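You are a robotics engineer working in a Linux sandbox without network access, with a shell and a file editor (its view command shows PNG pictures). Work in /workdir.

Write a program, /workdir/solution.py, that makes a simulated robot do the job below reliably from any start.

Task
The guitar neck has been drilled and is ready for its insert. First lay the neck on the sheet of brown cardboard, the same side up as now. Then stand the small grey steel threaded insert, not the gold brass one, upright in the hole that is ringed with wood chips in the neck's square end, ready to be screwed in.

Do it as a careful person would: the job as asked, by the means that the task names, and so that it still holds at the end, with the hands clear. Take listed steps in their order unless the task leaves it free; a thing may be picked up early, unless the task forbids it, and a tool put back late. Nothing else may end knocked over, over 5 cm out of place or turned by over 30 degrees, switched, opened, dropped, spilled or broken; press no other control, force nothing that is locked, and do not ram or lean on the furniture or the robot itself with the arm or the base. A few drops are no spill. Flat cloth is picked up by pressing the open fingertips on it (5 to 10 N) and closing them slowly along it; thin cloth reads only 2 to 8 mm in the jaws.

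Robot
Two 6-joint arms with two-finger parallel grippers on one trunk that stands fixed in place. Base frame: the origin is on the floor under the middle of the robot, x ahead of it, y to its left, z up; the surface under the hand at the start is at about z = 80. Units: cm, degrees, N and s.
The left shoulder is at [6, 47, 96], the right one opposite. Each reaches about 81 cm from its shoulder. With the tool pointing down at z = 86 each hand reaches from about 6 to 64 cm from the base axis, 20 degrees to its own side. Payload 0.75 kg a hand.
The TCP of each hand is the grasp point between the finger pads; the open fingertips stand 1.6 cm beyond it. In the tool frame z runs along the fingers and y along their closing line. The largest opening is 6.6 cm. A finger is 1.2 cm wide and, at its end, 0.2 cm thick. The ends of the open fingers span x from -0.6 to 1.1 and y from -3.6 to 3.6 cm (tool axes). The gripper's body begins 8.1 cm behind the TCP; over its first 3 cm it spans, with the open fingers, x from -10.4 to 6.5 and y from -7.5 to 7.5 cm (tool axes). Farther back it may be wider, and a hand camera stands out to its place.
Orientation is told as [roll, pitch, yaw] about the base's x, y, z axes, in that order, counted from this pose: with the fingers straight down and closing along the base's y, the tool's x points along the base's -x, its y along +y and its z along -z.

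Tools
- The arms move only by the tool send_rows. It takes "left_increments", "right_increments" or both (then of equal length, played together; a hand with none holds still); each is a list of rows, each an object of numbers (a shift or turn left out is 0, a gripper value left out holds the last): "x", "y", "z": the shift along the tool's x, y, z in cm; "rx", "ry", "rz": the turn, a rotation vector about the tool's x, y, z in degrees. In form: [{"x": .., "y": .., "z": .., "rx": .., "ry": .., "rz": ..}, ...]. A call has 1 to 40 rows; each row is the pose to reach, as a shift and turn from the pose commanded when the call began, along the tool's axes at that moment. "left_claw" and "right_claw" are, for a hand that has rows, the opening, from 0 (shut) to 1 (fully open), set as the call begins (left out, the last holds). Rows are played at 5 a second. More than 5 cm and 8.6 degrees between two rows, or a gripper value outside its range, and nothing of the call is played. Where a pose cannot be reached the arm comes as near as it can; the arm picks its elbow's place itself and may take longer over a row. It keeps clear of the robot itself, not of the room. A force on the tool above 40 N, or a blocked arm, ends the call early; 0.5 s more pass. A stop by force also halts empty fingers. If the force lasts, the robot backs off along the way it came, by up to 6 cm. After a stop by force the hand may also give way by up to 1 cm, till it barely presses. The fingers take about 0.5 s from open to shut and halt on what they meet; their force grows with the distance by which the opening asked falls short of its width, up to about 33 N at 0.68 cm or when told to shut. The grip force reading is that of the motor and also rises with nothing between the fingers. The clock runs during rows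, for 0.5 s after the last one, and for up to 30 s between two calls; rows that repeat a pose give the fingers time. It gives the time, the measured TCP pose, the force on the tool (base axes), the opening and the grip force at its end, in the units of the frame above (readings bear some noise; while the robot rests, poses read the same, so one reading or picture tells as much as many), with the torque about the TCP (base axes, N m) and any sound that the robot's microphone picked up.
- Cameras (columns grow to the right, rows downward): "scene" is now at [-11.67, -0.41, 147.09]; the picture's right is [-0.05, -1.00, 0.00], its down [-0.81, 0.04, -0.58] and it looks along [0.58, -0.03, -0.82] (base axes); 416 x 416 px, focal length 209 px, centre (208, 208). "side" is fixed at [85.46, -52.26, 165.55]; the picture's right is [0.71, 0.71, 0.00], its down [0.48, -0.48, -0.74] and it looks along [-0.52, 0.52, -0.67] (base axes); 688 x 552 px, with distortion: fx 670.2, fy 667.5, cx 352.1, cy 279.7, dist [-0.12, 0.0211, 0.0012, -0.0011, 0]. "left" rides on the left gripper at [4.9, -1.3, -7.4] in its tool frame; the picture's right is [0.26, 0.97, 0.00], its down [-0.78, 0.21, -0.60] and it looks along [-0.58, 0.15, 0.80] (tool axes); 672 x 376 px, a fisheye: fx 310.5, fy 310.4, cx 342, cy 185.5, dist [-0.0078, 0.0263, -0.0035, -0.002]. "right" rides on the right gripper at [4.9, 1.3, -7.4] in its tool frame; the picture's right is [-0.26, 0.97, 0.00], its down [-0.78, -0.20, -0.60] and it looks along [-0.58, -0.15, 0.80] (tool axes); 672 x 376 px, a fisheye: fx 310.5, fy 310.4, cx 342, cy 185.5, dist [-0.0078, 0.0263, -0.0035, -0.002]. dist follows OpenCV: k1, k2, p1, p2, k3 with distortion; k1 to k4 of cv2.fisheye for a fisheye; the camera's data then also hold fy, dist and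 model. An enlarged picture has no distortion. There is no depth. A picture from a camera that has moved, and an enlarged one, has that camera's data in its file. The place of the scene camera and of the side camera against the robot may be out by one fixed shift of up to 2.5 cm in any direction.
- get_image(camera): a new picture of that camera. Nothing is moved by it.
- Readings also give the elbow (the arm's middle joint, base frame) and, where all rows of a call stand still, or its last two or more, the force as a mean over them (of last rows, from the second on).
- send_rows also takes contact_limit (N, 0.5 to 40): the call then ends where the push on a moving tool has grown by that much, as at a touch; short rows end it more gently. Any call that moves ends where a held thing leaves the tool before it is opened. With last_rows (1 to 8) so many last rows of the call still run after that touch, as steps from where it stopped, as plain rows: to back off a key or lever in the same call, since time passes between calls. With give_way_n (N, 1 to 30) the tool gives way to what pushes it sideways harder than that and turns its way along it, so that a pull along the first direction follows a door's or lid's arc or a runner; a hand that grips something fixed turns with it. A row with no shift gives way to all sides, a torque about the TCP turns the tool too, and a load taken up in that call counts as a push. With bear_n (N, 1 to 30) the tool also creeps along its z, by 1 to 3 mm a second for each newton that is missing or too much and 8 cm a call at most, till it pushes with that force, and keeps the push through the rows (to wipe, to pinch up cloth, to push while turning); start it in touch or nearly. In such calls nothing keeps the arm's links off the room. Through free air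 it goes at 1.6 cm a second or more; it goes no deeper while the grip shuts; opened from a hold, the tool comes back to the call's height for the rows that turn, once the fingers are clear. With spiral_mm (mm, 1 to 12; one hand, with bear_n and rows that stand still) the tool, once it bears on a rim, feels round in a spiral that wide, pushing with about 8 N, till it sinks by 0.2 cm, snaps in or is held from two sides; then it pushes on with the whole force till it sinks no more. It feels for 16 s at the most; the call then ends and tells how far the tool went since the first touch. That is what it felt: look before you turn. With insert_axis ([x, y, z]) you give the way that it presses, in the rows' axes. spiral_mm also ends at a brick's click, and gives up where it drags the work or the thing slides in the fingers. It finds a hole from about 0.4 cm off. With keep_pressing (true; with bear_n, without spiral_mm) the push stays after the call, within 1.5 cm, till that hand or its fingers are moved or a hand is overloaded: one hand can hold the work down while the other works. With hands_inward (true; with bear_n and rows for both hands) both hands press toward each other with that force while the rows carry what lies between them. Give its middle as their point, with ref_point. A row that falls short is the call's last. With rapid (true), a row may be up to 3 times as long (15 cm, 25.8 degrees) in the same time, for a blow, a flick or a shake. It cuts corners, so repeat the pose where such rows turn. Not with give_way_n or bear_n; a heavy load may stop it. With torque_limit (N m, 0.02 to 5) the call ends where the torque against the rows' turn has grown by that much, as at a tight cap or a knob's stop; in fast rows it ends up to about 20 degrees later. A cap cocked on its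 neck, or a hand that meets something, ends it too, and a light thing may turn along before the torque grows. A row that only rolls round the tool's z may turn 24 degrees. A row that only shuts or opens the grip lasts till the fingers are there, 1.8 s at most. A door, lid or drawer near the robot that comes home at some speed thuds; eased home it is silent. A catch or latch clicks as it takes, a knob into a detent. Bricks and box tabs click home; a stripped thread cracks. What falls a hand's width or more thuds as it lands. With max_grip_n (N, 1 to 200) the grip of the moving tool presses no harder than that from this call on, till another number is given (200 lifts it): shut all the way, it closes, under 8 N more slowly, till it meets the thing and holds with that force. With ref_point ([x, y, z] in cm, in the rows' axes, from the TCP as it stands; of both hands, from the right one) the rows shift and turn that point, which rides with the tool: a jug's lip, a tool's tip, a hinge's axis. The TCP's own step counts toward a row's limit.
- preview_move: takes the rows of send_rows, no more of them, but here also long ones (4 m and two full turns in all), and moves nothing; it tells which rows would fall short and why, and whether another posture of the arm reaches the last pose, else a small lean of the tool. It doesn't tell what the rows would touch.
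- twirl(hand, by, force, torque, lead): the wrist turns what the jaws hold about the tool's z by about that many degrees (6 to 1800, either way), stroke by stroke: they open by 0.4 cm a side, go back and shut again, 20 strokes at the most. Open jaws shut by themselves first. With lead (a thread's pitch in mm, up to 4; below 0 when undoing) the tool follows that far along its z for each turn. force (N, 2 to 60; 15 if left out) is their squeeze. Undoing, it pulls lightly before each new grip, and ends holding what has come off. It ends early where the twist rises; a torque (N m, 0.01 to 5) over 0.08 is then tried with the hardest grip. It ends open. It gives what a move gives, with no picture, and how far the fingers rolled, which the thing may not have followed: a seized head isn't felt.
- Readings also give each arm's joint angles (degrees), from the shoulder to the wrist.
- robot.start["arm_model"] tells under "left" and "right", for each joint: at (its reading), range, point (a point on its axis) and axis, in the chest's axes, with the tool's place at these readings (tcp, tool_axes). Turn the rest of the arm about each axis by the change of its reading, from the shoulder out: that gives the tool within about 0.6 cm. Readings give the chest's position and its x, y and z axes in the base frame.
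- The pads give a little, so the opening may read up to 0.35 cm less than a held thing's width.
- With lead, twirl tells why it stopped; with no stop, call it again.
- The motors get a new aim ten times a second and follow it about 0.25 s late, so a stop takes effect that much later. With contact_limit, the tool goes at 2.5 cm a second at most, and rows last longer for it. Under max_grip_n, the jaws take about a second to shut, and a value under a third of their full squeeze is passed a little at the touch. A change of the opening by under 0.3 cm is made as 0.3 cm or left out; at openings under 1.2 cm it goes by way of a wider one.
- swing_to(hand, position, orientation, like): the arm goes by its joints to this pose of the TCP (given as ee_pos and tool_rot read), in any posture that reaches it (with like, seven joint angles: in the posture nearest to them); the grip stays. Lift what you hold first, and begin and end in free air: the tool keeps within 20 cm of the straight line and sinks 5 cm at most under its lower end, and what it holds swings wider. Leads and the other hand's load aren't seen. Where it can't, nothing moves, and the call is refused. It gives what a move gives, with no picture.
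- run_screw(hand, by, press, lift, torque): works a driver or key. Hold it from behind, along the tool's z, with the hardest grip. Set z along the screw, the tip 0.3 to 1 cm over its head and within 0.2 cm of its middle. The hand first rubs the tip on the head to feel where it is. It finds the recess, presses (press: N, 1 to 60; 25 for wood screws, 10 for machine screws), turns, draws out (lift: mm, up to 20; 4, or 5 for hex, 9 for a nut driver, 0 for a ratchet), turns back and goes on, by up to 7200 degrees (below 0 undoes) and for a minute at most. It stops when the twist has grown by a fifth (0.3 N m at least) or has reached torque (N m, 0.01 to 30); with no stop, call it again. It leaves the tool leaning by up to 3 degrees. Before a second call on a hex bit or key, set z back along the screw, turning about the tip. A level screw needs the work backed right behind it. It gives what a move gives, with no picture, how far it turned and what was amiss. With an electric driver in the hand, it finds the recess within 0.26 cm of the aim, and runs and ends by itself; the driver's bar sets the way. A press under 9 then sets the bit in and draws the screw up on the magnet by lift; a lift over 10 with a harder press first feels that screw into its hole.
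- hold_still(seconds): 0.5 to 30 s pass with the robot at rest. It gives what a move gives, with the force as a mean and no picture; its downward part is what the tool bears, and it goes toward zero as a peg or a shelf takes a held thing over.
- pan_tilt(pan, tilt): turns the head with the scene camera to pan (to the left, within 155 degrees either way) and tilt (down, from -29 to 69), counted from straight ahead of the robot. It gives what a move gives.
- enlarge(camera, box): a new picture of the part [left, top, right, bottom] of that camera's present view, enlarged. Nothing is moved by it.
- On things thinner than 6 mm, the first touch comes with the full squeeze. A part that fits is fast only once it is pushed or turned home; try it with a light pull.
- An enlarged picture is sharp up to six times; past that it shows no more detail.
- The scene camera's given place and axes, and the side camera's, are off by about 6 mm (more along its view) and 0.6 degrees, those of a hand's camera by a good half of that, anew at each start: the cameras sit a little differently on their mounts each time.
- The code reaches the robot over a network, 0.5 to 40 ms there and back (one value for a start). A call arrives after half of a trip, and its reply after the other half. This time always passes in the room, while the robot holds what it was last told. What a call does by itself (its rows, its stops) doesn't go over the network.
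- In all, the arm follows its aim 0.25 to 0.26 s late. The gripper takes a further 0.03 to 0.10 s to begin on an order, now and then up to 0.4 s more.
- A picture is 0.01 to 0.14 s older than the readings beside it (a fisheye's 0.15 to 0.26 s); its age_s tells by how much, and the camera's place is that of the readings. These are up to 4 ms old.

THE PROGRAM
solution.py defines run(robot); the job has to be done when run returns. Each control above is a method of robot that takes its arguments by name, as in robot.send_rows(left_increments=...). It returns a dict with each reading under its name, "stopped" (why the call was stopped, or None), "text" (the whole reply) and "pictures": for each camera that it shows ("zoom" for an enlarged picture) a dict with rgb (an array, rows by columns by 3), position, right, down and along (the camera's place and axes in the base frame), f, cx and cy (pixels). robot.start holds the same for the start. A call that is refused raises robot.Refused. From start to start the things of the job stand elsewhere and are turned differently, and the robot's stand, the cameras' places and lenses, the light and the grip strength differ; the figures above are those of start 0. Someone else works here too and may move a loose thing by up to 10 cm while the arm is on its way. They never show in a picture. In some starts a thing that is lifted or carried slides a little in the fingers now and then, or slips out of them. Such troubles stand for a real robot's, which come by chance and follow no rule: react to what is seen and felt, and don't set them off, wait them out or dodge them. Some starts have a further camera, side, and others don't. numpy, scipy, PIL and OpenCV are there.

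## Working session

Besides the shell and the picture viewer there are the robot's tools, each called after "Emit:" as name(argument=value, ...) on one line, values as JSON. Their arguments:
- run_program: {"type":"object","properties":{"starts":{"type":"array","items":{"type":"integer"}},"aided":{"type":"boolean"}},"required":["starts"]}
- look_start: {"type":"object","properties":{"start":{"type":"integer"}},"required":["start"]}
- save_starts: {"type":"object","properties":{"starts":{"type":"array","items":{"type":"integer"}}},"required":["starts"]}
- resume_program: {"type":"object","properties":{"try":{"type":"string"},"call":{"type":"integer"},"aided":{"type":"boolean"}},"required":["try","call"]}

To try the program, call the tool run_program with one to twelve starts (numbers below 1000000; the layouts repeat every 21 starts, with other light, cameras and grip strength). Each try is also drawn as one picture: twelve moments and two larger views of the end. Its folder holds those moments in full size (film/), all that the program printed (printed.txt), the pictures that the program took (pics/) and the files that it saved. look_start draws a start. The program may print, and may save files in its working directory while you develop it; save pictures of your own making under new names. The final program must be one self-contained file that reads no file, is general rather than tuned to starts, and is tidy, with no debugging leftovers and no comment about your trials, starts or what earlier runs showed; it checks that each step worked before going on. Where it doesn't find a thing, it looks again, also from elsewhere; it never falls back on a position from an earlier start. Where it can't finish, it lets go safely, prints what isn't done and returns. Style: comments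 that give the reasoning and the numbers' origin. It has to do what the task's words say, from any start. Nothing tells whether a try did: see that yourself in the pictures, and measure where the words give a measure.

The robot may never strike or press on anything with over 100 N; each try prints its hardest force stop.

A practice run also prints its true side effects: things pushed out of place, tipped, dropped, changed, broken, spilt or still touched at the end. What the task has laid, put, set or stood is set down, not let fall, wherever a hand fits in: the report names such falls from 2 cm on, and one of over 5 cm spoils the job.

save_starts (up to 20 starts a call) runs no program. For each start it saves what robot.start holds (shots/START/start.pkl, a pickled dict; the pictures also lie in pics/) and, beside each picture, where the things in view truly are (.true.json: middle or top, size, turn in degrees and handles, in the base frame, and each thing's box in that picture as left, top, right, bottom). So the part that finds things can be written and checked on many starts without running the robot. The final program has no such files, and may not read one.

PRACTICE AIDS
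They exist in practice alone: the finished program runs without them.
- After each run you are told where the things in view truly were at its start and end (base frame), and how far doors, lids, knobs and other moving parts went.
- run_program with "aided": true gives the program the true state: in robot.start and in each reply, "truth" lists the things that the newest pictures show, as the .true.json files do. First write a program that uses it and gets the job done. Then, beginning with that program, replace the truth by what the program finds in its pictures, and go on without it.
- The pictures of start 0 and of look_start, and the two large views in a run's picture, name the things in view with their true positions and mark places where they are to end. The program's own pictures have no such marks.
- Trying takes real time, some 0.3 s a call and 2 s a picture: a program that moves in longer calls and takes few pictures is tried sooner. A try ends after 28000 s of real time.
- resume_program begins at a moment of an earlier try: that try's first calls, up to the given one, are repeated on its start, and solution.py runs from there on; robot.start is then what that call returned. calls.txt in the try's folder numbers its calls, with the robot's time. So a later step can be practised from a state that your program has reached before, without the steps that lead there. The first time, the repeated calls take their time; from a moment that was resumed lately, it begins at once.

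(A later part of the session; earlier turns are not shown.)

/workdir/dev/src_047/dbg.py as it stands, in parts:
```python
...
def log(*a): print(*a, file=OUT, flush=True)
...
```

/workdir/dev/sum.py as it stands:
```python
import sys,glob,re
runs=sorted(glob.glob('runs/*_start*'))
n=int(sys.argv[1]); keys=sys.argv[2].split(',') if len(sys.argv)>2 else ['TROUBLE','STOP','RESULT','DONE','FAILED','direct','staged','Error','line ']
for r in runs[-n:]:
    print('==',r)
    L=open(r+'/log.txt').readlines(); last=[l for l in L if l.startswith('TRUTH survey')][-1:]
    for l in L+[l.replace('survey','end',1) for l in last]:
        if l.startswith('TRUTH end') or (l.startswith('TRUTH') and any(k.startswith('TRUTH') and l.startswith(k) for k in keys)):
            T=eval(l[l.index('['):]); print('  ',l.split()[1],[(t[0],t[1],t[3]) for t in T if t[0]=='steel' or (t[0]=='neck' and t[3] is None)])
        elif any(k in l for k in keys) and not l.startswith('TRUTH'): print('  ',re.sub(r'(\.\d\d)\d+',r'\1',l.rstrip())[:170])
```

```bash
cd /workdir; python3 dev/sum.py 8 TROUBLE,STOP,RESULT,FAILED,staged,Error,brush; grep -n -B12 -A4 STOP runs/049_start244/log.txt | cut -c1-200 | head -120
```

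```text
== runs/049_start219
   RESULT [ 0.1   0.06 -0.06] 1.19
== runs/049_start223
   staged 3.47 right 12.00 [46.18 -5.26 80.4 ]
   TROUBLE in hand 3.0
   TROUBLE the steel insert is not where it was expected
   staged 3.18 right 12.00 [45.98 -5.27 80.4 ]
   RESULT [ 0.02  0.07 -0.08] 0.24
== runs/049_start224
   RESULT [-0.02  0.07 -0.03] 0.68
== runs/049_start225
   RESULT [-0.03 -0.04 -0.05] 0.57
== runs/049_start243
   RESULT [ 0.06  0.03 -0.06] 0.11
== runs/049_start244
   STOP stopped in row 9 (right hand): the held thing left the tool; the commanded pose is now the measured one [('left', array([34.12,  7.09, 83.62]), 5.53, [52.2, 33.9, 0.
   TROUBLE a move was cut short: stopped in row 9 (right hand): the held thing left the tool; the commanded pose is now the measured one
   STOP stopped in row 8 (left hand): the held thing left the tool; the commanded pose is now the measured one [('left', array([33.89,  7.09, 84.2 ]), 0.0, [52.0, 33.1, 0.0,
   TROUBLE a move was cut short: stopped in row 8 (left hand): the held thing left the tool; the commanded pose is now the measured one
   STOP stopped in row 7 (right hand): the held thing left the tool; the commanded pose is now the measured one [('left', array([34.21,  7.21, 83.05]), 5.53, [52.1, 34.4, 0.
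   TROUBLE a move was cut short: stopped in row 7 (right hand): the held thing left the tool; the commanded pose is now the measured one
   STOP stopped in row 9 (right hand): the held thing left the tool; the commanded pose is now the measured one [('left', array([33.78,  7.36, 83.49]), 5.53, [52.2, 33.5, 0.
   TROUBLE a move was cut short: stopped in row 9 (right hand): the held thing left the tool; the commanded pose is now the measured one
   STOP stopped in row 9 (right hand): the held thing left the tool; the commanded pose is now the measured one [('left', array([33.42,  7.45, 83.56]), 5.53, [52.1, 32.9, 0.
   TROUBLE a move was cut short: stopped in row 9 (right hand): the held thing left the tool; the commanded pose is now the measured one
   staged 3.71 right 12.00 [45.53 -2.   80.4 ]
   RESULT [ 0.05 -0.05 -0.06] 0.30
== runs/049_start245
   STOP stopped in row 5 (left hand): the held thing left the tool; the commanded pose is now the measured one [('left', array([31.75, 27.84, 83.99]), 0.0, [30.6, 4.8, 0.0, 
   TROUBLE a move was cut short: stopped in row 5 (left hand): the held thing left the tool; the commanded pose is now the measured one
   brush [ 0.37 -0.04  0.35]
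   RESULT [ 0.03 -0.09 -0.06] 0.66
== runs/049_start246
   TROUBLE in hand 2.99
   TROUBLE the steel insert is not where it was expected
   staged 2.86 left 39.99 [63.1 24.1 80.4]
   RESULT [ 0.04 -0.03  0.03] 0.77
10-plan 1.9635931165546183 [55.68 24.31] -89.99999999999999 [np.int64(10), np.int64(24)]
11-grip [('left', 6.6, 0.1, array([42.29, 20.64, 94.66])), ('right', 6.6, 0.1, array([ 43.51, -17.67,  94.7 ]))]
12-   left at [34.01  6.87 89.92] miss [ 0.09 -0.   -0.07] [-0.16 -0.16  0.12] F [-8.5, 13.4, 0.7] 6.6
13-   right at [ 31.76 -34.55  90.09] miss [-0.1   0.02 -0.02] [-0.08 -0.01  0.07] F [12.3, 1.4, -1.4] 6.6
14-left locate 0.7 [-0.65  0.82  0.16] [-0.25 -0.22 -0.01]
15-right locate 0.69 [-2.01 -0.9  -1.67] [ 0.58 -0.59  0.16]
16-   left at [33.84  6.94 84.42] miss [-0.08  0.06  0.03] [-0.02  0.13 -0.21] F [2.1, -1.5, 6.0] 6.6
17-   right at [ 31.89 -34.68  84.54] miss [ 0.03 -0.11  0.04] [-0.37  0.03  0.02] F [0.9, -0.3, 6.4] 6.6
18-chips [33.63  3.43 82.7 ] 0.23413952 [33.48  3.13 82.7 ] 0.26265833
19-   left at [33.92  6.92 80.59] miss [-0.01  0.04  0.01] [ 0.18  0.02 -0.28] F [2.2, -2.8, 5.4] 6.6
20-   right at [ 32.01 -34.71  80.61] miss [ 0.16 -0.14 -0.1 ] [-0.26  0.03 -0.18] F [2.1, -1.2, 5.9] 6.6
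21-grip [('left', 5.53, 21.5, array([33.85,  6.95, 80.47])), ('right', 4.35, 22.6, array([ 31.96, -34.71,  80.59]))]
22:STOP stopped in row 9 (right hand): the held thing left the tool; the commanded pose is now the measured one [('left', array([34.12,  7.09, 83.62]), 5.53, [52.2, 33.9, 0.0, 81.2, 8.3, 59.8, -47.1])
23-   left at [34.03  7.27 80.52] miss [-0.1   0.17 -0.06] [0.4  0.19 0.28] F [0.8, -1.1, 9.7] 5.53
24-   left at [34.02  7.26 80.51] miss [-0.01 -0.01 -0.01] [ 0.1 -0.   0. ] F [1.4, -0.9, 0.1] 5.53
25-   right at [ 32.09 -34.6   84.15] miss [0.01 0.   0.  ] [0. 0. 0.] F [-5.0, -0.9, 0.2] 0.0
26-grip [('left', 6.6, 0.0, array([34.  ,  7.34, 80.35])), ('right', 6.58, 0.1, array([ 32.14, -34.59,  84.11]))]
--
33-plan 1.416524783533931 [55.3 23.8] -90.0 [np.int64(10), np.int64(24)]
34-grip [('left', 6.6, 0.1, array([ 25.78,  49.48, 108.05])), ('right', 6.58, 0.1, array([ 26.35, -45.5 , 108.13]))]
35-   left at [33.82  7.29 90.01] miss [0.02 0.12 0.02] [-0.04 -0.16  0.23] F [-10.5, 14.5, -2.1] 6.6
36-   right at [ 31.65 -34.27  89.97] miss [-0.02  0.01 -0.14] [-0.17 -0.07  0.06] F [0.2, -0.9, 7.6] 6.58
37-left locate 0.7 [-0.09 -0.03 -0.03] [-0.27 -0.09 -0.04]
38-right locate 0.68 [-0.18  0.13 -0.06] [-0.22 -0.01 -0.07]
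39-   left at [33.79  7.16 84.32] miss [-0.01 -0.01 -0.07] [-0.12 -0.1  -0.02] F [1.2, -2.6, 6.1] 6.6
40-   right at [ 31.71 -34.37  84.41] miss [ 0.03 -0.09 -0.09] [-0.44  0.16 -0.06] F [0.8, -0.3, 7.0] 6.58
41-chips [33.5   3.57 82.7 ] 0.23545645 [33.35  3.42 82.7 ] 0.25905746
42-   left at [33.8   7.15 80.66] miss [-0.01 -0.02  0.07] [-0.12 -0.    0.07] F [1.1, -2.1, 5.3] 6.6
43-   right at [ 31.7  -34.28  80.69] miss [ 0.02 -0.01 -0.01] [-0.07 -0.14  0.03] F [2.7, -0.6, 6.9] 6.58
44-grip [('left', 5.53, 22.4, array([33.78,  7.16, 80.57])), ('right', 4.33, 22.0, array([ 31.67, -34.27,  80.65]))]
45:STOP stopped in row 8 (left hand): the held thing left the tool; the commanded pose is now the measured one [('left', array([33.89,  7.09, 84.2 ]), 0.0, [52.0, 33.1, 0.0, 81.3, 8.5, 60.2, -47.7]), 
46-   right at [ 31.59 -34.33  80.67] miss [-0.18  0.01 -0.04] [-0.11 -0.    0.3 ] F [0.1, -4.0, 17.7] 4.33
47-   left at [33.88  7.1  84.2 ] miss [0.   0.01 0.  ] [0. 0. 0.] F [-1.1, 2.2, -0.4] 0.0
48-   right at [ 31.58 -34.32  80.65] miss [-0.01  0.01 -0.02] [0.   0.09 0.04] F [-5.0, 0.2, 3.8] 4.33
49-grip [('left', 6.58, 0.1, array([33.84,  7.13, 84.1 ])), ('right', 6.6, 0.1, array([ 31.6 , -34.29,  80.65]))]
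--
56-plan 1.891255158025475 [55.83 25.82] -89.99999999999997 [np.int64(10), np.int64(30)]
57-grip [('left', 6.58, 0.0, array([ 25.54,  49.41, 108.02])), ('right', 6.6, 0.1, array([ 26.07, -45.51, 108.03]))]
58-   left at [34.31  7.21 90.09] miss [0.01 0.09 0.1 ] [-0.11 -0.01  0.03] F [-10.5, 14.6, -2.5] 6.58
59-   right at [ 32.26 -34.37  90.11] miss [ 0.2  -0.05 -0.04] [-0.17 -0.3   0.02] F [-11.1, -0.6, 0.3] 6.6
60-left locate 0.67 [ 0.09 -0.04  0.01] [0.54 0.15 0.07]
61-right locate 0.69 [-0.42  0.33 -0.24] [ 0.56 -0.23  0.06]
62-   left at [34.38  7.09 84.34] miss [ 0.08 -0.02 -0.05] [-0.13 -0.24 -0.13] F [2.6, -1.7, 6.4] 6.58
63-   right at [ 32.05 -34.37  84.45] miss [-0.01 -0.05 -0.1 ] [-0.1   0.07  0.24] F [1.6, 0.3, 7.9] 6.6
64-chips [34.14  3.67 82.7 ] 0.24540031 [34.14  3.67 82.7 ] 0.2701546
65-   left at [34.15  7.14 80.47] miss [-0.15  0.03 -0.12] [-0.12  0.16  0.1 ] F [0.0, 1.1, 5.9] 6.58
66-   right at [ 32.08 -34.37  80.66] miss [ 0.02 -0.05 -0.09] [-0.   -0.03  0.2 ] F [2.3, 0.1, 6.9] 6.6
67-grip [('left', 5.53, 22.0, array([34.13,  7.15, 80.39])), ('right', 4.35, 22.2, array([ 32.07, -34.38,  80.65]))]
68:STOP stopped in row 7 (right hand): the held thing left the tool; the commanded pose is now the measured one [('left', array([34.21,  7.21, 83.05]), 5.53, [52.1, 34.4, 0.0, 81.5, 8.9, 59.4, -47.4])
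69-   left at [34.17  7.32 80.43] miss [-0.05  0.11 -0.16] [0.4  0.19 0.28] F [1.4, -0.3, 9.9] 5.53
70-   left at [34.16  7.32 80.42] miss [-0.01  0.   -0.01] [0. 0. 0.] F [6.0, -8.5, 2.0] 5.53
71-   right at [ 32.22 -34.29  83.72] miss [0. 0. 0.] [0. 0. 0.] F [-1.6, 0.6, 0.6] 0.0
72-grip [('left', 6.6, 0.1, array([34.18,  7.31, 80.43])), ('right', 6.58, 0.1, array([ 32.17, -34.34,  83.68]))]
--
79-plan 1.394492065687253 [55.48 24.3 ] -90.00000000000001 [np.int64(10), np.int64(26)]
80-grip [('left', 6.6, 0.1, array([ 26.03,  49.59, 108.1 ])), ('right', 6.58, 0.0, array([ 26.65, -45.78, 108.05]))]
81-   left at [33.93  7.28 89.9 ] miss [ 0.02 -0.05 -0.09] [0.07 0.06 0.04] F [-6.2, 10.0, 0.1] 6.6
82-   right at [ 31.82 -34.09  89.97] miss [-0.06  0.03 -0.15] [ 0.02  0.3  -0.06] F [-2.7, -0.9, 4.4] 6.58
83-left locate 0.71 [-0.04  0.02 -0.  ] [-0.3  -0.09 -0.04]
84-right locate 0.7 [ 0.25 -0.16  0.12] [-0.28  0.16 -0.03]
85-   left at [33.97  7.39 84.31] miss [ 0.05  0.06 -0.07] [-0.08 -0.32 -0.09] F [1.1, -3.0, 6.1] 6.6
86-   right at [ 31.95 -34.17  84.45] miss [ 0.08 -0.05 -0.07] [-0.04  0.07 -0.  ] F [1.3, 0.5, 6.9] 6.58
87-chips [33.62  3.73 82.7 ] 0.24184911 [33.62  3.58 82.7 ] 0.26844302
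88-   left at [33.87  7.45 80.51] miss [-0.05  0.12 -0.07] [-0.08 -0.22  0.19] F [1.5, -1.6, 5.7] 6.6
89-   right at [ 32.01 -34.09  80.61] miss [ 0.13  0.03 -0.11] [-0.14  0.16  0.24] F [1.2, 0.3, 6.8] 6.58
90-grip [('left', 5.55, 22.1, array([33.75,  7.48, 80.22])), ('right', 4.35, 22.3, array([ 32.  , -34.09,  80.56]))]
91:STOP stopped in row 9 (right hand): the held thing left the tool; the commanded pose is now the measured one [('left', array([33.78,  7.36, 83.49]), 5.53, [52.2, 33.5, 0.0, 82.2, 8.5, 59.6, -47.2])
92-   left at [33.72  7.56 80.25] miss [-0.06  0.2  -0.33] [0.7  0.28 0.47] F [1.3, -0.5, 9.3] 5.53
93-   left at [33.7   7.56 80.25] miss [-0.02  0.    0.  ] [ 0.    0.1  -0.02] F [-3.2, 3.6, 0.0] 5.53
94-   right at [ 32.08 -34.24  84.13] miss [0.01 0.01 0.  ] [0. 0. 0.] F [-4.7, -1.2, 0.8] 0.0
95-grip [('left', 6.6, 0.1, array([33.75,  7.58, 80.25])), ('right', 6.55, 0.1, array([ 32.08, -34.19,  84.15]))]
--
102-plan 1.4002267332073024 [55.28 24.3 ] -90.0 [np.int64(10), np.int64(26)]
103-grip [('left', 6.6, 0.0, array([ 25.74,  49.51, 108.08])), ('right', 6.55, 0.0, array([ 26.38, -45.58, 108.01]))]
104-   left at [33.67  7.33 89.92] miss [ 0.16 -0.05 -0.06] [-0.09 -0.22  0.08] F [-11.5, 14.5, -2.2] 6.6
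105-   right at [ 31.53 -34.1   90.05] miss [-0.1  -0.03 -0.07] [-0.06 -0.12  0.1 ] F [0.2, -0.3, 6.8] 6.55
106-left locate 0.7 [-0.08  0.04 -0.01] [-0.26 -0.06 -0.04]
107-right locate 0.69 [ 0.05 -0.01  0.07] [-0.22  0.01 -0.04]
108-   left at [33.52  7.37 84.31] miss [ 0.01 -0.02 -0.08] [-0.16 -0.17 -0.03] F [1.3, -1.6, 5.4] 6.6
109-   right at [ 31.68 -34.14  84.55] miss [ 0.06 -0.07  0.03] [-0.1  -0.04  0.11] F [2.1, -1.7, 7.4] 6.55
110-chips [33.07  3.79 82.7 ] 0.2380916 [32.92  3.64 82.7 ] 0.26191503
111-   left at [33.52  7.37 80.58] miss [ 0.01 -0.01 -0.01] [-0.26 -0.07 -0.05] F [1.1, -2.2, 4.8] 6.6
112-   right at [ 31.71 -34.13  80.63] miss [ 0.09 -0.06 -0.09] [-0.1  -0.04  0.11] F [1.7, -0.8, 7.2] 6.55
113-grip [('left', 5.53, 22.3, array([33.49,  7.43, 80.47])), ('right', 4.35, 22.1, array([ 31.69, -34.14,  80.59]))]
114:STOP stopped in row 9 (right hand): the held thing left the tool; the commanded pose is now the measured one [('left', array([33.42,  7.45, 83.56]), 5.53, [52.1, 32.9, 0.0, 83.1, 8.7, 59.0, -47.2]
115-   left at [33.38  7.6  80.52] miss [-0.05  0.16 -0.07] [0.5  0.18 0.08] F [1.8, -1.9, 10.3] 5.53
116-   left at [33.34  7.6  80.52] miss [-0.03  0.    0.  ] [ 0.    0.1  -0.02] F [-5.1, 5.6, -2.2] 5.53
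117-   right at [ 31.78 -34.08  84.23] miss [0.01 0.   0.  ] [0. 0. 0.] F [-4.2, -0.5, -0.3] 0.0
118-grip [('left', 6.6, 0.2, array([33.31,  7.61, 80.5 ])), ('right', 6.6, 0.0, array([ 31.79, -34.07,  84.22]))]
```

View /workdir/runs/049_start244/film.png

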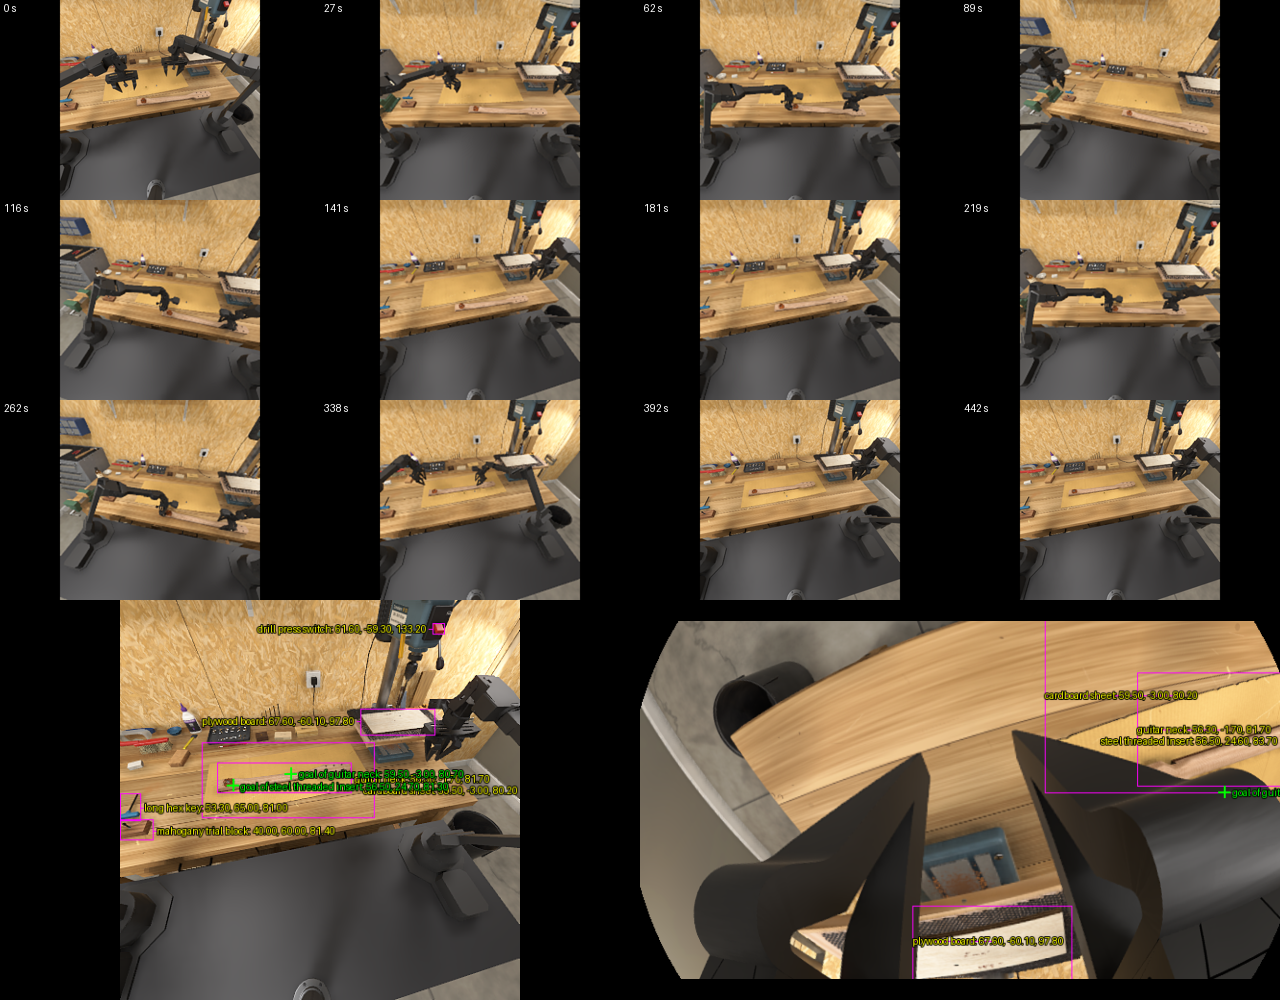

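```bash
cd /workdir; cat > dev/slips.py <<'E'
import glob,re
from numpy import array
import numpy as np
for r in sorted(glob.glob('runs/*_start*')):
    if int(r[5:8])<30: continue
    try: L=open(r+'/log.txt').readlines()
    except: continue
    plan=None
    for i,l in enumerate(L):
        if l.startswith('plan'): plan=re.findall(r'int64\((\d+)\)',l)
        if l.startswith('grip [(') and l.count('array')==2:
            g=eval(re.sub(r'(\d)\s+(-?\d)',r'\1, \2',l[5:]) if ',' not in l.split('array')[1][:12] else l[5:])
            if g[0][2]>8:
                out='ok'
                for m in L[i+1:]:
                    if m.startswith('grip'): break
                    if m.startswith('STOP'): out=m[5:60]; n=L[i+1:].index(m); out=f'after {n//2} moves: '+out; break
                print(r[5:], plan, [(h[0][0],h[1],h[2],round(h[3][2],2)) for h in g], out)
E
python3 dev/slips.py | cut -c1-190
```

```text
030_start15 ['10', '10'] [('l', 5.53, 32.9, np.float64(80.51)), ('r', 4.35, 33.2, np.float64(80.51))] ok
030_start16 ['10', '32'] [('l', 5.51, 33.3, np.float64(80.37)), ('r', 4.32, 33.2, np.float64(80.51))] ok
030_start17 ['10', '14'] [('r', 5.5, 33.3, np.float64(80.45)), ('l', 4.38, 32.7, np.float64(80.6))] ok
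030_start18 ['10', '10'] [('r', 5.51, 26.1, np.float64(80.56)), ('l', 4.34, 25.9, np.float64(80.58))] ok
030_start19 ['10', '32'] [('l', 5.52, 22.1, np.float64(80.51)), ('r', 4.34, 22.2, np.float64(80.46))] ok
030_start20 ['10', '34'] [('l', 5.51, 30.1, np.float64(80.62)), ('r', 4.34, 29.8, np.float64(80.77))] ok
030_start23 ['18', '10'] [('r', 5.52, 21.0, np.float64(80.48)), ('l', 4.35, 21.0, np.float64(80.63))] ok
030_start33 ['10', '20'] [('l', 5.51, 33.1, np.float64(80.54)), ('r', 4.32, 33.2, np.float64(80.5))] ok
030_start44 ['18', '10'] [('r', 5.52, 33.2, np.float64(80.44)), ('l', 4.34, 33.2, np.float64(80.6))] ok
030_start45 ['10', '18'] [('l', 5.5, 32.9, np.float64(80.51)), ('r', 4.38, 32.7, np.float64(80.53))] ok
031_start44 ['18', '10'] [('r', 5.52, 33.2, np.float64(80.48)), ('l', 4.34, 33.3, np.float64(80.55))] ok
032_start100 ['10', '28'] [('l', 5.51, 33.1, np.float64(80.46)), ('r', 4.33, 32.7, np.float64(80.5))] ok
032_start101 ['10', '10'] [('r', 5.51, 32.9, np.float64(80.57)), ('l', 4.33, 32.6, np.float64(80.55))] ok
032_start102 ['10', '10'] [('r', 5.52, 29.1, np.float64(80.63)), ('l', 4.35, 29.0, np.float64(80.55))] ok
032_start103 ['10', '38'] [('l', 5.52, 34.1, np.float64(80.57)), ('r', 4.32, 32.8, np.float64(80.61))] ok
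032_start105 ['10', '18'] [('l', 5.52, 32.6, np.float64(80.55)), ('r', 4.32, 33.1, np.float64(80.55))] after 0 moves: stopped in row 8 (left hand): the held thing left the t
032_start105 ['10', '18'] [('l', 5.52, 32.7, np.float64(80.5)), ('r', 4.32, 32.8, np.float64(80.51))] ok
032_start106 ['24', '38'] [('l', 5.51, 24.8, np.float64(80.43)), ('r', 4.33, 25.6, np.float64(80.53))] ok
032_start107 ['18', '10'] [('r', 5.52, 33.0, np.float64(80.52)), ('l', 4.32, 33.4, np.float64(80.6))] ok
032_start108 ['10', '18'] [('l', 5.5, 29.9, np.float64(80.44)), ('r', 4.33, 29.5, np.float64(80.58))] ok
032_start109 ['10', '10'] [('l', 5.51, 33.4, np.float64(80.56)), ('r', 4.33, 33.2, np.float64(80.53))] ok
032_start110 ['18', '38'] [('r', 5.53, 25.0, np.float64(80.49)), ('l', 4.34, 24.8, np.float64(80.49))] ok
032_start111 ['12', '38'] [('l', 5.51, 33.2, np.float64(80.47)), ('r', 4.33, 32.8, np.float64(80.56))] after 3 moves: stopped in row 7 (right hand): the arm was blocked; the
032_start111 ['18', '38'] [('l', 5.51, 32.9, np.float64(80.7)), ('r', 4.33, 33.3, np.float64(80.91))] after 1 moves: stopped in row 4 (right hand): the arm was blocked (han
032_start111 ['10', '36'] [('l', 5.51, 32.6, np.float64(80.7)), ('r', 4.33, 33.6, np.float64(80.93))] ok
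034_start102 ['10', '10'] [('r', 5.52, 28.7, np.float64(80.6)), ('l', 4.35, 29.0, np.float64(80.56))] ok
034_start104 ['10', '30'] [('l', 5.51, 27.8, np.float64(80.5)), ('r', 4.34, 28.3, np.float64(80.69))] ok
034_start111 ['12', '38'] [('l', 5.51, 33.1, np.float64(80.49)), ('r', 4.33, 33.2, np.float64(80.68))] after 2 moves: stopped in row 7 (right hand): the held thing left the 
034_start111 ['14', '38'] [('l', 5.51, 32.6, np.float64(80.53)), ('r', 4.33, 33.2, np.float64(80.6))] ok
035_start102 ['10', '10'] [('r', 5.52, 29.0, np.float64(80.58)), ('l', 4.35, 29.0, np.float64(80.51))] ok
035_start107 ['18', '10'] [('r', 5.52, 32.8, np.float64(80.56)), ('l', 4.32, 33.2, np.float64(80.58))] ok
036_start101 ['10', '10'] [('r', 5.51, 33.1, np.float64(80.57)), ('l', 4.33, 32.3, np.float64(80.51))] after 0 moves: stopped in row 8 (left hand): the held thing left the t
036_start101 ['10', '10'] [('r', 5.51, 33.5, np.float64(80.52)), ('l', 4.33, 32.8, np.float64(80.57))] after 0 moves: stopped in row 8 (left hand): the held thing left the t
036_start101 ['10', '10'] [('r', 5.51, 32.7, np.float64(80.55)), ('l', 4.33, 33.0, np.float64(80.56))] after 2 moves: stopped in row 5 (right hand): the held thing left the 
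036_start101 ['10', '10'] [('r', 5.51, 33.3, np.float64(80.47)), ('l', 4.33, 33.5, np.float64(80.48))] after 0 moves: stopped in row 8 (left hand): the held thing left the t
036_start101 ['10', '10'] [('r', 5.51, 33.0, np.float64(80.51)), ('l', 4.33, 33.2, np.float64(80.56))] ok
036_start107 ['18', '10'] [('r', 5.52, 32.6, np.float64(80.45)), ('l', 4.32, 33.7, np.float64(80.59))] ok
037_start101 ['10', '10'] [('r', 5.51, 32.9, np.float64(80.5)), ('l', 4.33, 32.9, np.float64(80.49))] after 1 moves: stopped in row 4 (right hand): the held thing left the 
037_start101 ['10', '10'] [('r', 5.51, 32.7, np.float64(80.49)), ('l', 4.33, 32.8, np.float64(80.55))] ok
037_start105 ['10', '18'] [('l', 5.52, 32.8, np.float64(80.54)), ('r', 4.32, 33.0, np.float64(80.58))] after 2 moves: stopped in row 4 (left hand): the held thing left the t
037_start105 ['10', '20'] [('l', 5.52, 33.7, np.float64(80.57)), ('r', 4.32, 32.9, np.float64(80.65))] after 3 moves: stopped in row 5 (left hand): the held thing left the t
037_start105 ['10', '20'] [('l', 5.52, 33.3, np.float64(80.56)), ('r', 4.32, 32.7, np.float64(80.61))] after 4 moves: stopped in row 1 (right hand): the held thing left the 
037_start105 ['10', '22'] [('l', 5.62, 33.4, np.float64(80.54)), ('r', 4.36, 32.7, np.float64(80.56))] ok
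037_start111 ['12', '38'] [('l', 5.51, 33.2, np.float64(80.49)), ('r', 4.33, 32.8, np.float64(80.72))] ok
037_start2 ['18', '10'] [('r', 5.51, 24.9, np.float64(80.46)), ('l', 4.32, 25.1, np.float64(80.58))] after 1 moves: stopped in row 7 (right hand): the held thing left the 
037_start2 ['10', '10'] [('r', 5.51, 25.1, np.float64(80.45)), ('l', 4.35, 25.2, np.float64(80.5))] after 1 moves: stopped in row 6 (right hand): the held thing left the 
037_start2 ['10', '10'] [('r', 5.51, 25.4, np.float64(80.51)), ('l', 4.35, 24.8, np.float64(80.63))] ok
040_start200 ['10', '10'] [('l', 5.52, 33.2, np.float64(81.03)), ('r', 4.26, 32.8, np.float64(80.58))] ok
043_start221 ['10', '10'] [('l', 5.52, 32.8, np.float64(80.76)), ('r', 4.37, 33.1, np.float64(80.56))] ok
045_start242 ['10', '10'] [('l', 5.51, 32.5, np.float64(80.44)), ('r', 4.37, 33.0, np.float64(80.5))] ok
046_start210 ['10', '20'] [('l', 5.51, 32.9, np.float64(80.59)), ('r', 4.31, 32.3, np.float64(80.56))] ok
046_start211 ['28', '38'] [('l', 5.51, 22.2, np.float64(80.61)), ('r', 4.34, 21.8, np.float64(80.66))] ok
046_start212 ['18', '10'] [('r', 5.52, 31.6, np.float64(80.56)), ('l', 4.32, 32.2, np.float64(80.6))] ok
046_start214 ['10', '10'] [('l', 5.52, 26.5, np.float64(80.43)), ('r', 4.32, 26.6, np.float64(80.5))] ok
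046_start220 ['10', '10'] [('l', 5.52, 30.1, np.float64(80.33)), ('r', 4.34, 30.2, np.float64(80.56))] after 4 moves: stopped in row 8 (right hand): the held thing left the 
046_start220 ['10', '10'] [('l', 5.52, 30.3, np.float64(80.62)), ('r', 4.34, 30.0, np.float64(80.56))] after 0 moves: stopped in row 8 (right hand): the held thing left the 
046_start220 ['10', '10'] [('l', 5.52, 29.2, np.float64(80.61)), ('r', 4.34, 30.2, np.float64(80.53))] ok
046_start227 ['10', '10'] [('r', 5.51, 32.6, np.float64(80.4)), ('l', 4.36, 33.4, np.float64(80.37))] ok
046_start228 ['10', '10'] [('r', 5.51, 32.9, np.float64(80.52)), ('l', 4.32, 33.6, np.float64(80.52))] ok
046_start229 ['10', '32'] [('l', 5.53, 20.9, np.float64(80.46)), ('r', 4.35, 21.0, np.float64(80.65))] ok
047_start213 ['10', '22'] [('l', 5.5, 33.1, np.float64(80.41)), ('r', 4.33, 32.8, np.float64(80.83))] ok
047_start215 ['22', '38'] [('r', 5.5, 32.8, np.float64(80.58)), ('l', 4.32, 32.6, np.float64(80.71))] ok
047_start216 ['12', '38'] [('l', 5.51, 33.3, np.float64(80.48)), ('r', 4.32, 32.6, np.float64(80.72))] ok
047_start217 ['10', '14'] [('l', 5.52, 32.9, np.float64(80.65)), ('r', 4.31, 32.7, np.float64(80.65))] ok
047_start218 ['10', '10'] [('l', 5.51, 23.0, np.float64(80.44)), ('r', 4.37, 23.1, np.float64(80.51))] ok
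047_start219 ['10', '10'] [('l', 5.53, 33.2, np.float64(80.5)), ('r', 4.33, 32.2, np.float64(80.55))] ok
047_start222 ['10', '18'] [('l', 5.51, 33.2, np.float64(80.35)), ('r', 4.32, 32.8, np.float64(80.65))] ok
047_start223 ['10', '32'] [('l', 5.51, 27.2, np.float64(80.37)), ('r', 4.35, 26.9, np.float64(80.72))] ok
047_start224 ['10', '10'] [('l', 5.5, 33.5, np.float64(80.63)), ('r', 4.31, 32.7, np.float64(80.73))] ok
047_start225 ['10', '10'] [('l', 5.53, 25.8, np.float64(80.34)), ('r', 4.35, 26.6, np.float64(80.46))] ok
047_start226 ['10', '30'] [('l', 5.52, 26.0, np.float64(80.5)), ('r', 4.34, 26.1, np.float64(80.74))] ok
047_start230 ['10', '32'] [('l', 5.52, 32.7, np.float64(80.46)), ('r', 4.35, 33.2, np.float64(80.69))] after 0 moves: stopped in row 9 (left hand): the held thing left the t
047_start230 ['10', '26'] [('l', 5.52, 33.2, np.float64(80.51)), ('r', 4.32, 32.5, np.float64(80.73))] after 0 moves: stopped in row 8 (right hand): the held thing left the 
047_start230 ['10', '30'] [('l', 5.52, 32.8, np.float64(80.49)), ('r', 4.35, 33.5, np.float64(80.64))] ok
048_start217 ['10', '12'] [('l', 5.52, 33.2, np.float64(80.5)), ('r', 4.31, 33.1, np.float64(80.64))] ok
049_start219 ['10', '10'] [('l', 5.53, 33.5, np.float64(80.51)), ('r', 4.33, 33.0, np.float64(80.54))] ok
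049_start223 ['10', '32'] [('l', 5.51, 27.0, np.float64(80.41)), ('r', 4.35, 27.7, np.float64(80.68))] ok
049_start224 ['10', '10'] [('l', 5.5, 32.8, np.float64(80.59)), ('r', 4.31, 32.7, np.float64(80.69))] ok
049_start225 ['10', '10'] [('l', 5.53, 26.3, np.float64(80.37)), ('r', 4.35, 25.9, np.float64(80.49))] ok
049_start243 ['10', '24'] [('l', 5.53, 21.9, np.float64(80.4)), ('r', 4.34, 21.9, np.float64(80.51))] ok
049_start244 ['10', '24'] [('l', 5.53, 21.5, np.float64(80.47)), ('r', 4.35, 22.6, np.float64(80.59))] after 0 moves: stopped in row 9 (right hand): the held thing left the 
049_start244 ['10', '24'] [('l', 5.53, 22.4, np.float64(80.57)), ('r', 4.33, 22.0, np.float64(80.65))] after 0 moves: stopped in row 8 (left hand): the held thing left the t
049_start244 ['10', '30'] [('l', 5.53, 22.0, np.float64(80.39)), ('r', 4.35, 22.2, np.float64(80.65))] after 0 moves: stopped in row 7 (right hand): the held thing left the 
049_start244 ['10', '26'] [('l', 5.55, 22.1, np.float64(80.22)), ('r', 4.35, 22.3, np.float64(80.56))] after 0 moves: stopped in row 9 (right hand): the held thing left the 
049_start244 ['10', '26'] [('l', 5.53, 22.3, np.float64(80.47)), ('r', 4.35, 22.1, np.float64(80.59))] after 0 moves: stopped in row 9 (right hand): the held thing left the 
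049_start244 ['10', '32'] [('l', 5.53, 21.7, np.float64(80.48)), ('r', 4.35, 22.0, np.float64(80.68))] ok
049_start245 ['10', '10'] [('l', 5.5, 33.3, np.float64(80.47)), ('r', 4.33, 32.5, np.float64(80.56))] after 2 moves: stopped in row 5 (left hand): the held thing left the t
049_start245 ['10', '10'] [('l', 5.5, 33.4, np.float64(80.5)), ('r', 4.33, 33.0, np.float64(80.56))] ok
049_start246 ['10', '10'] [('l', 5.52, 32.6, np.float64(80.44)), ('r', 4.37, 32.7, np.float64(80.52))] ok
```

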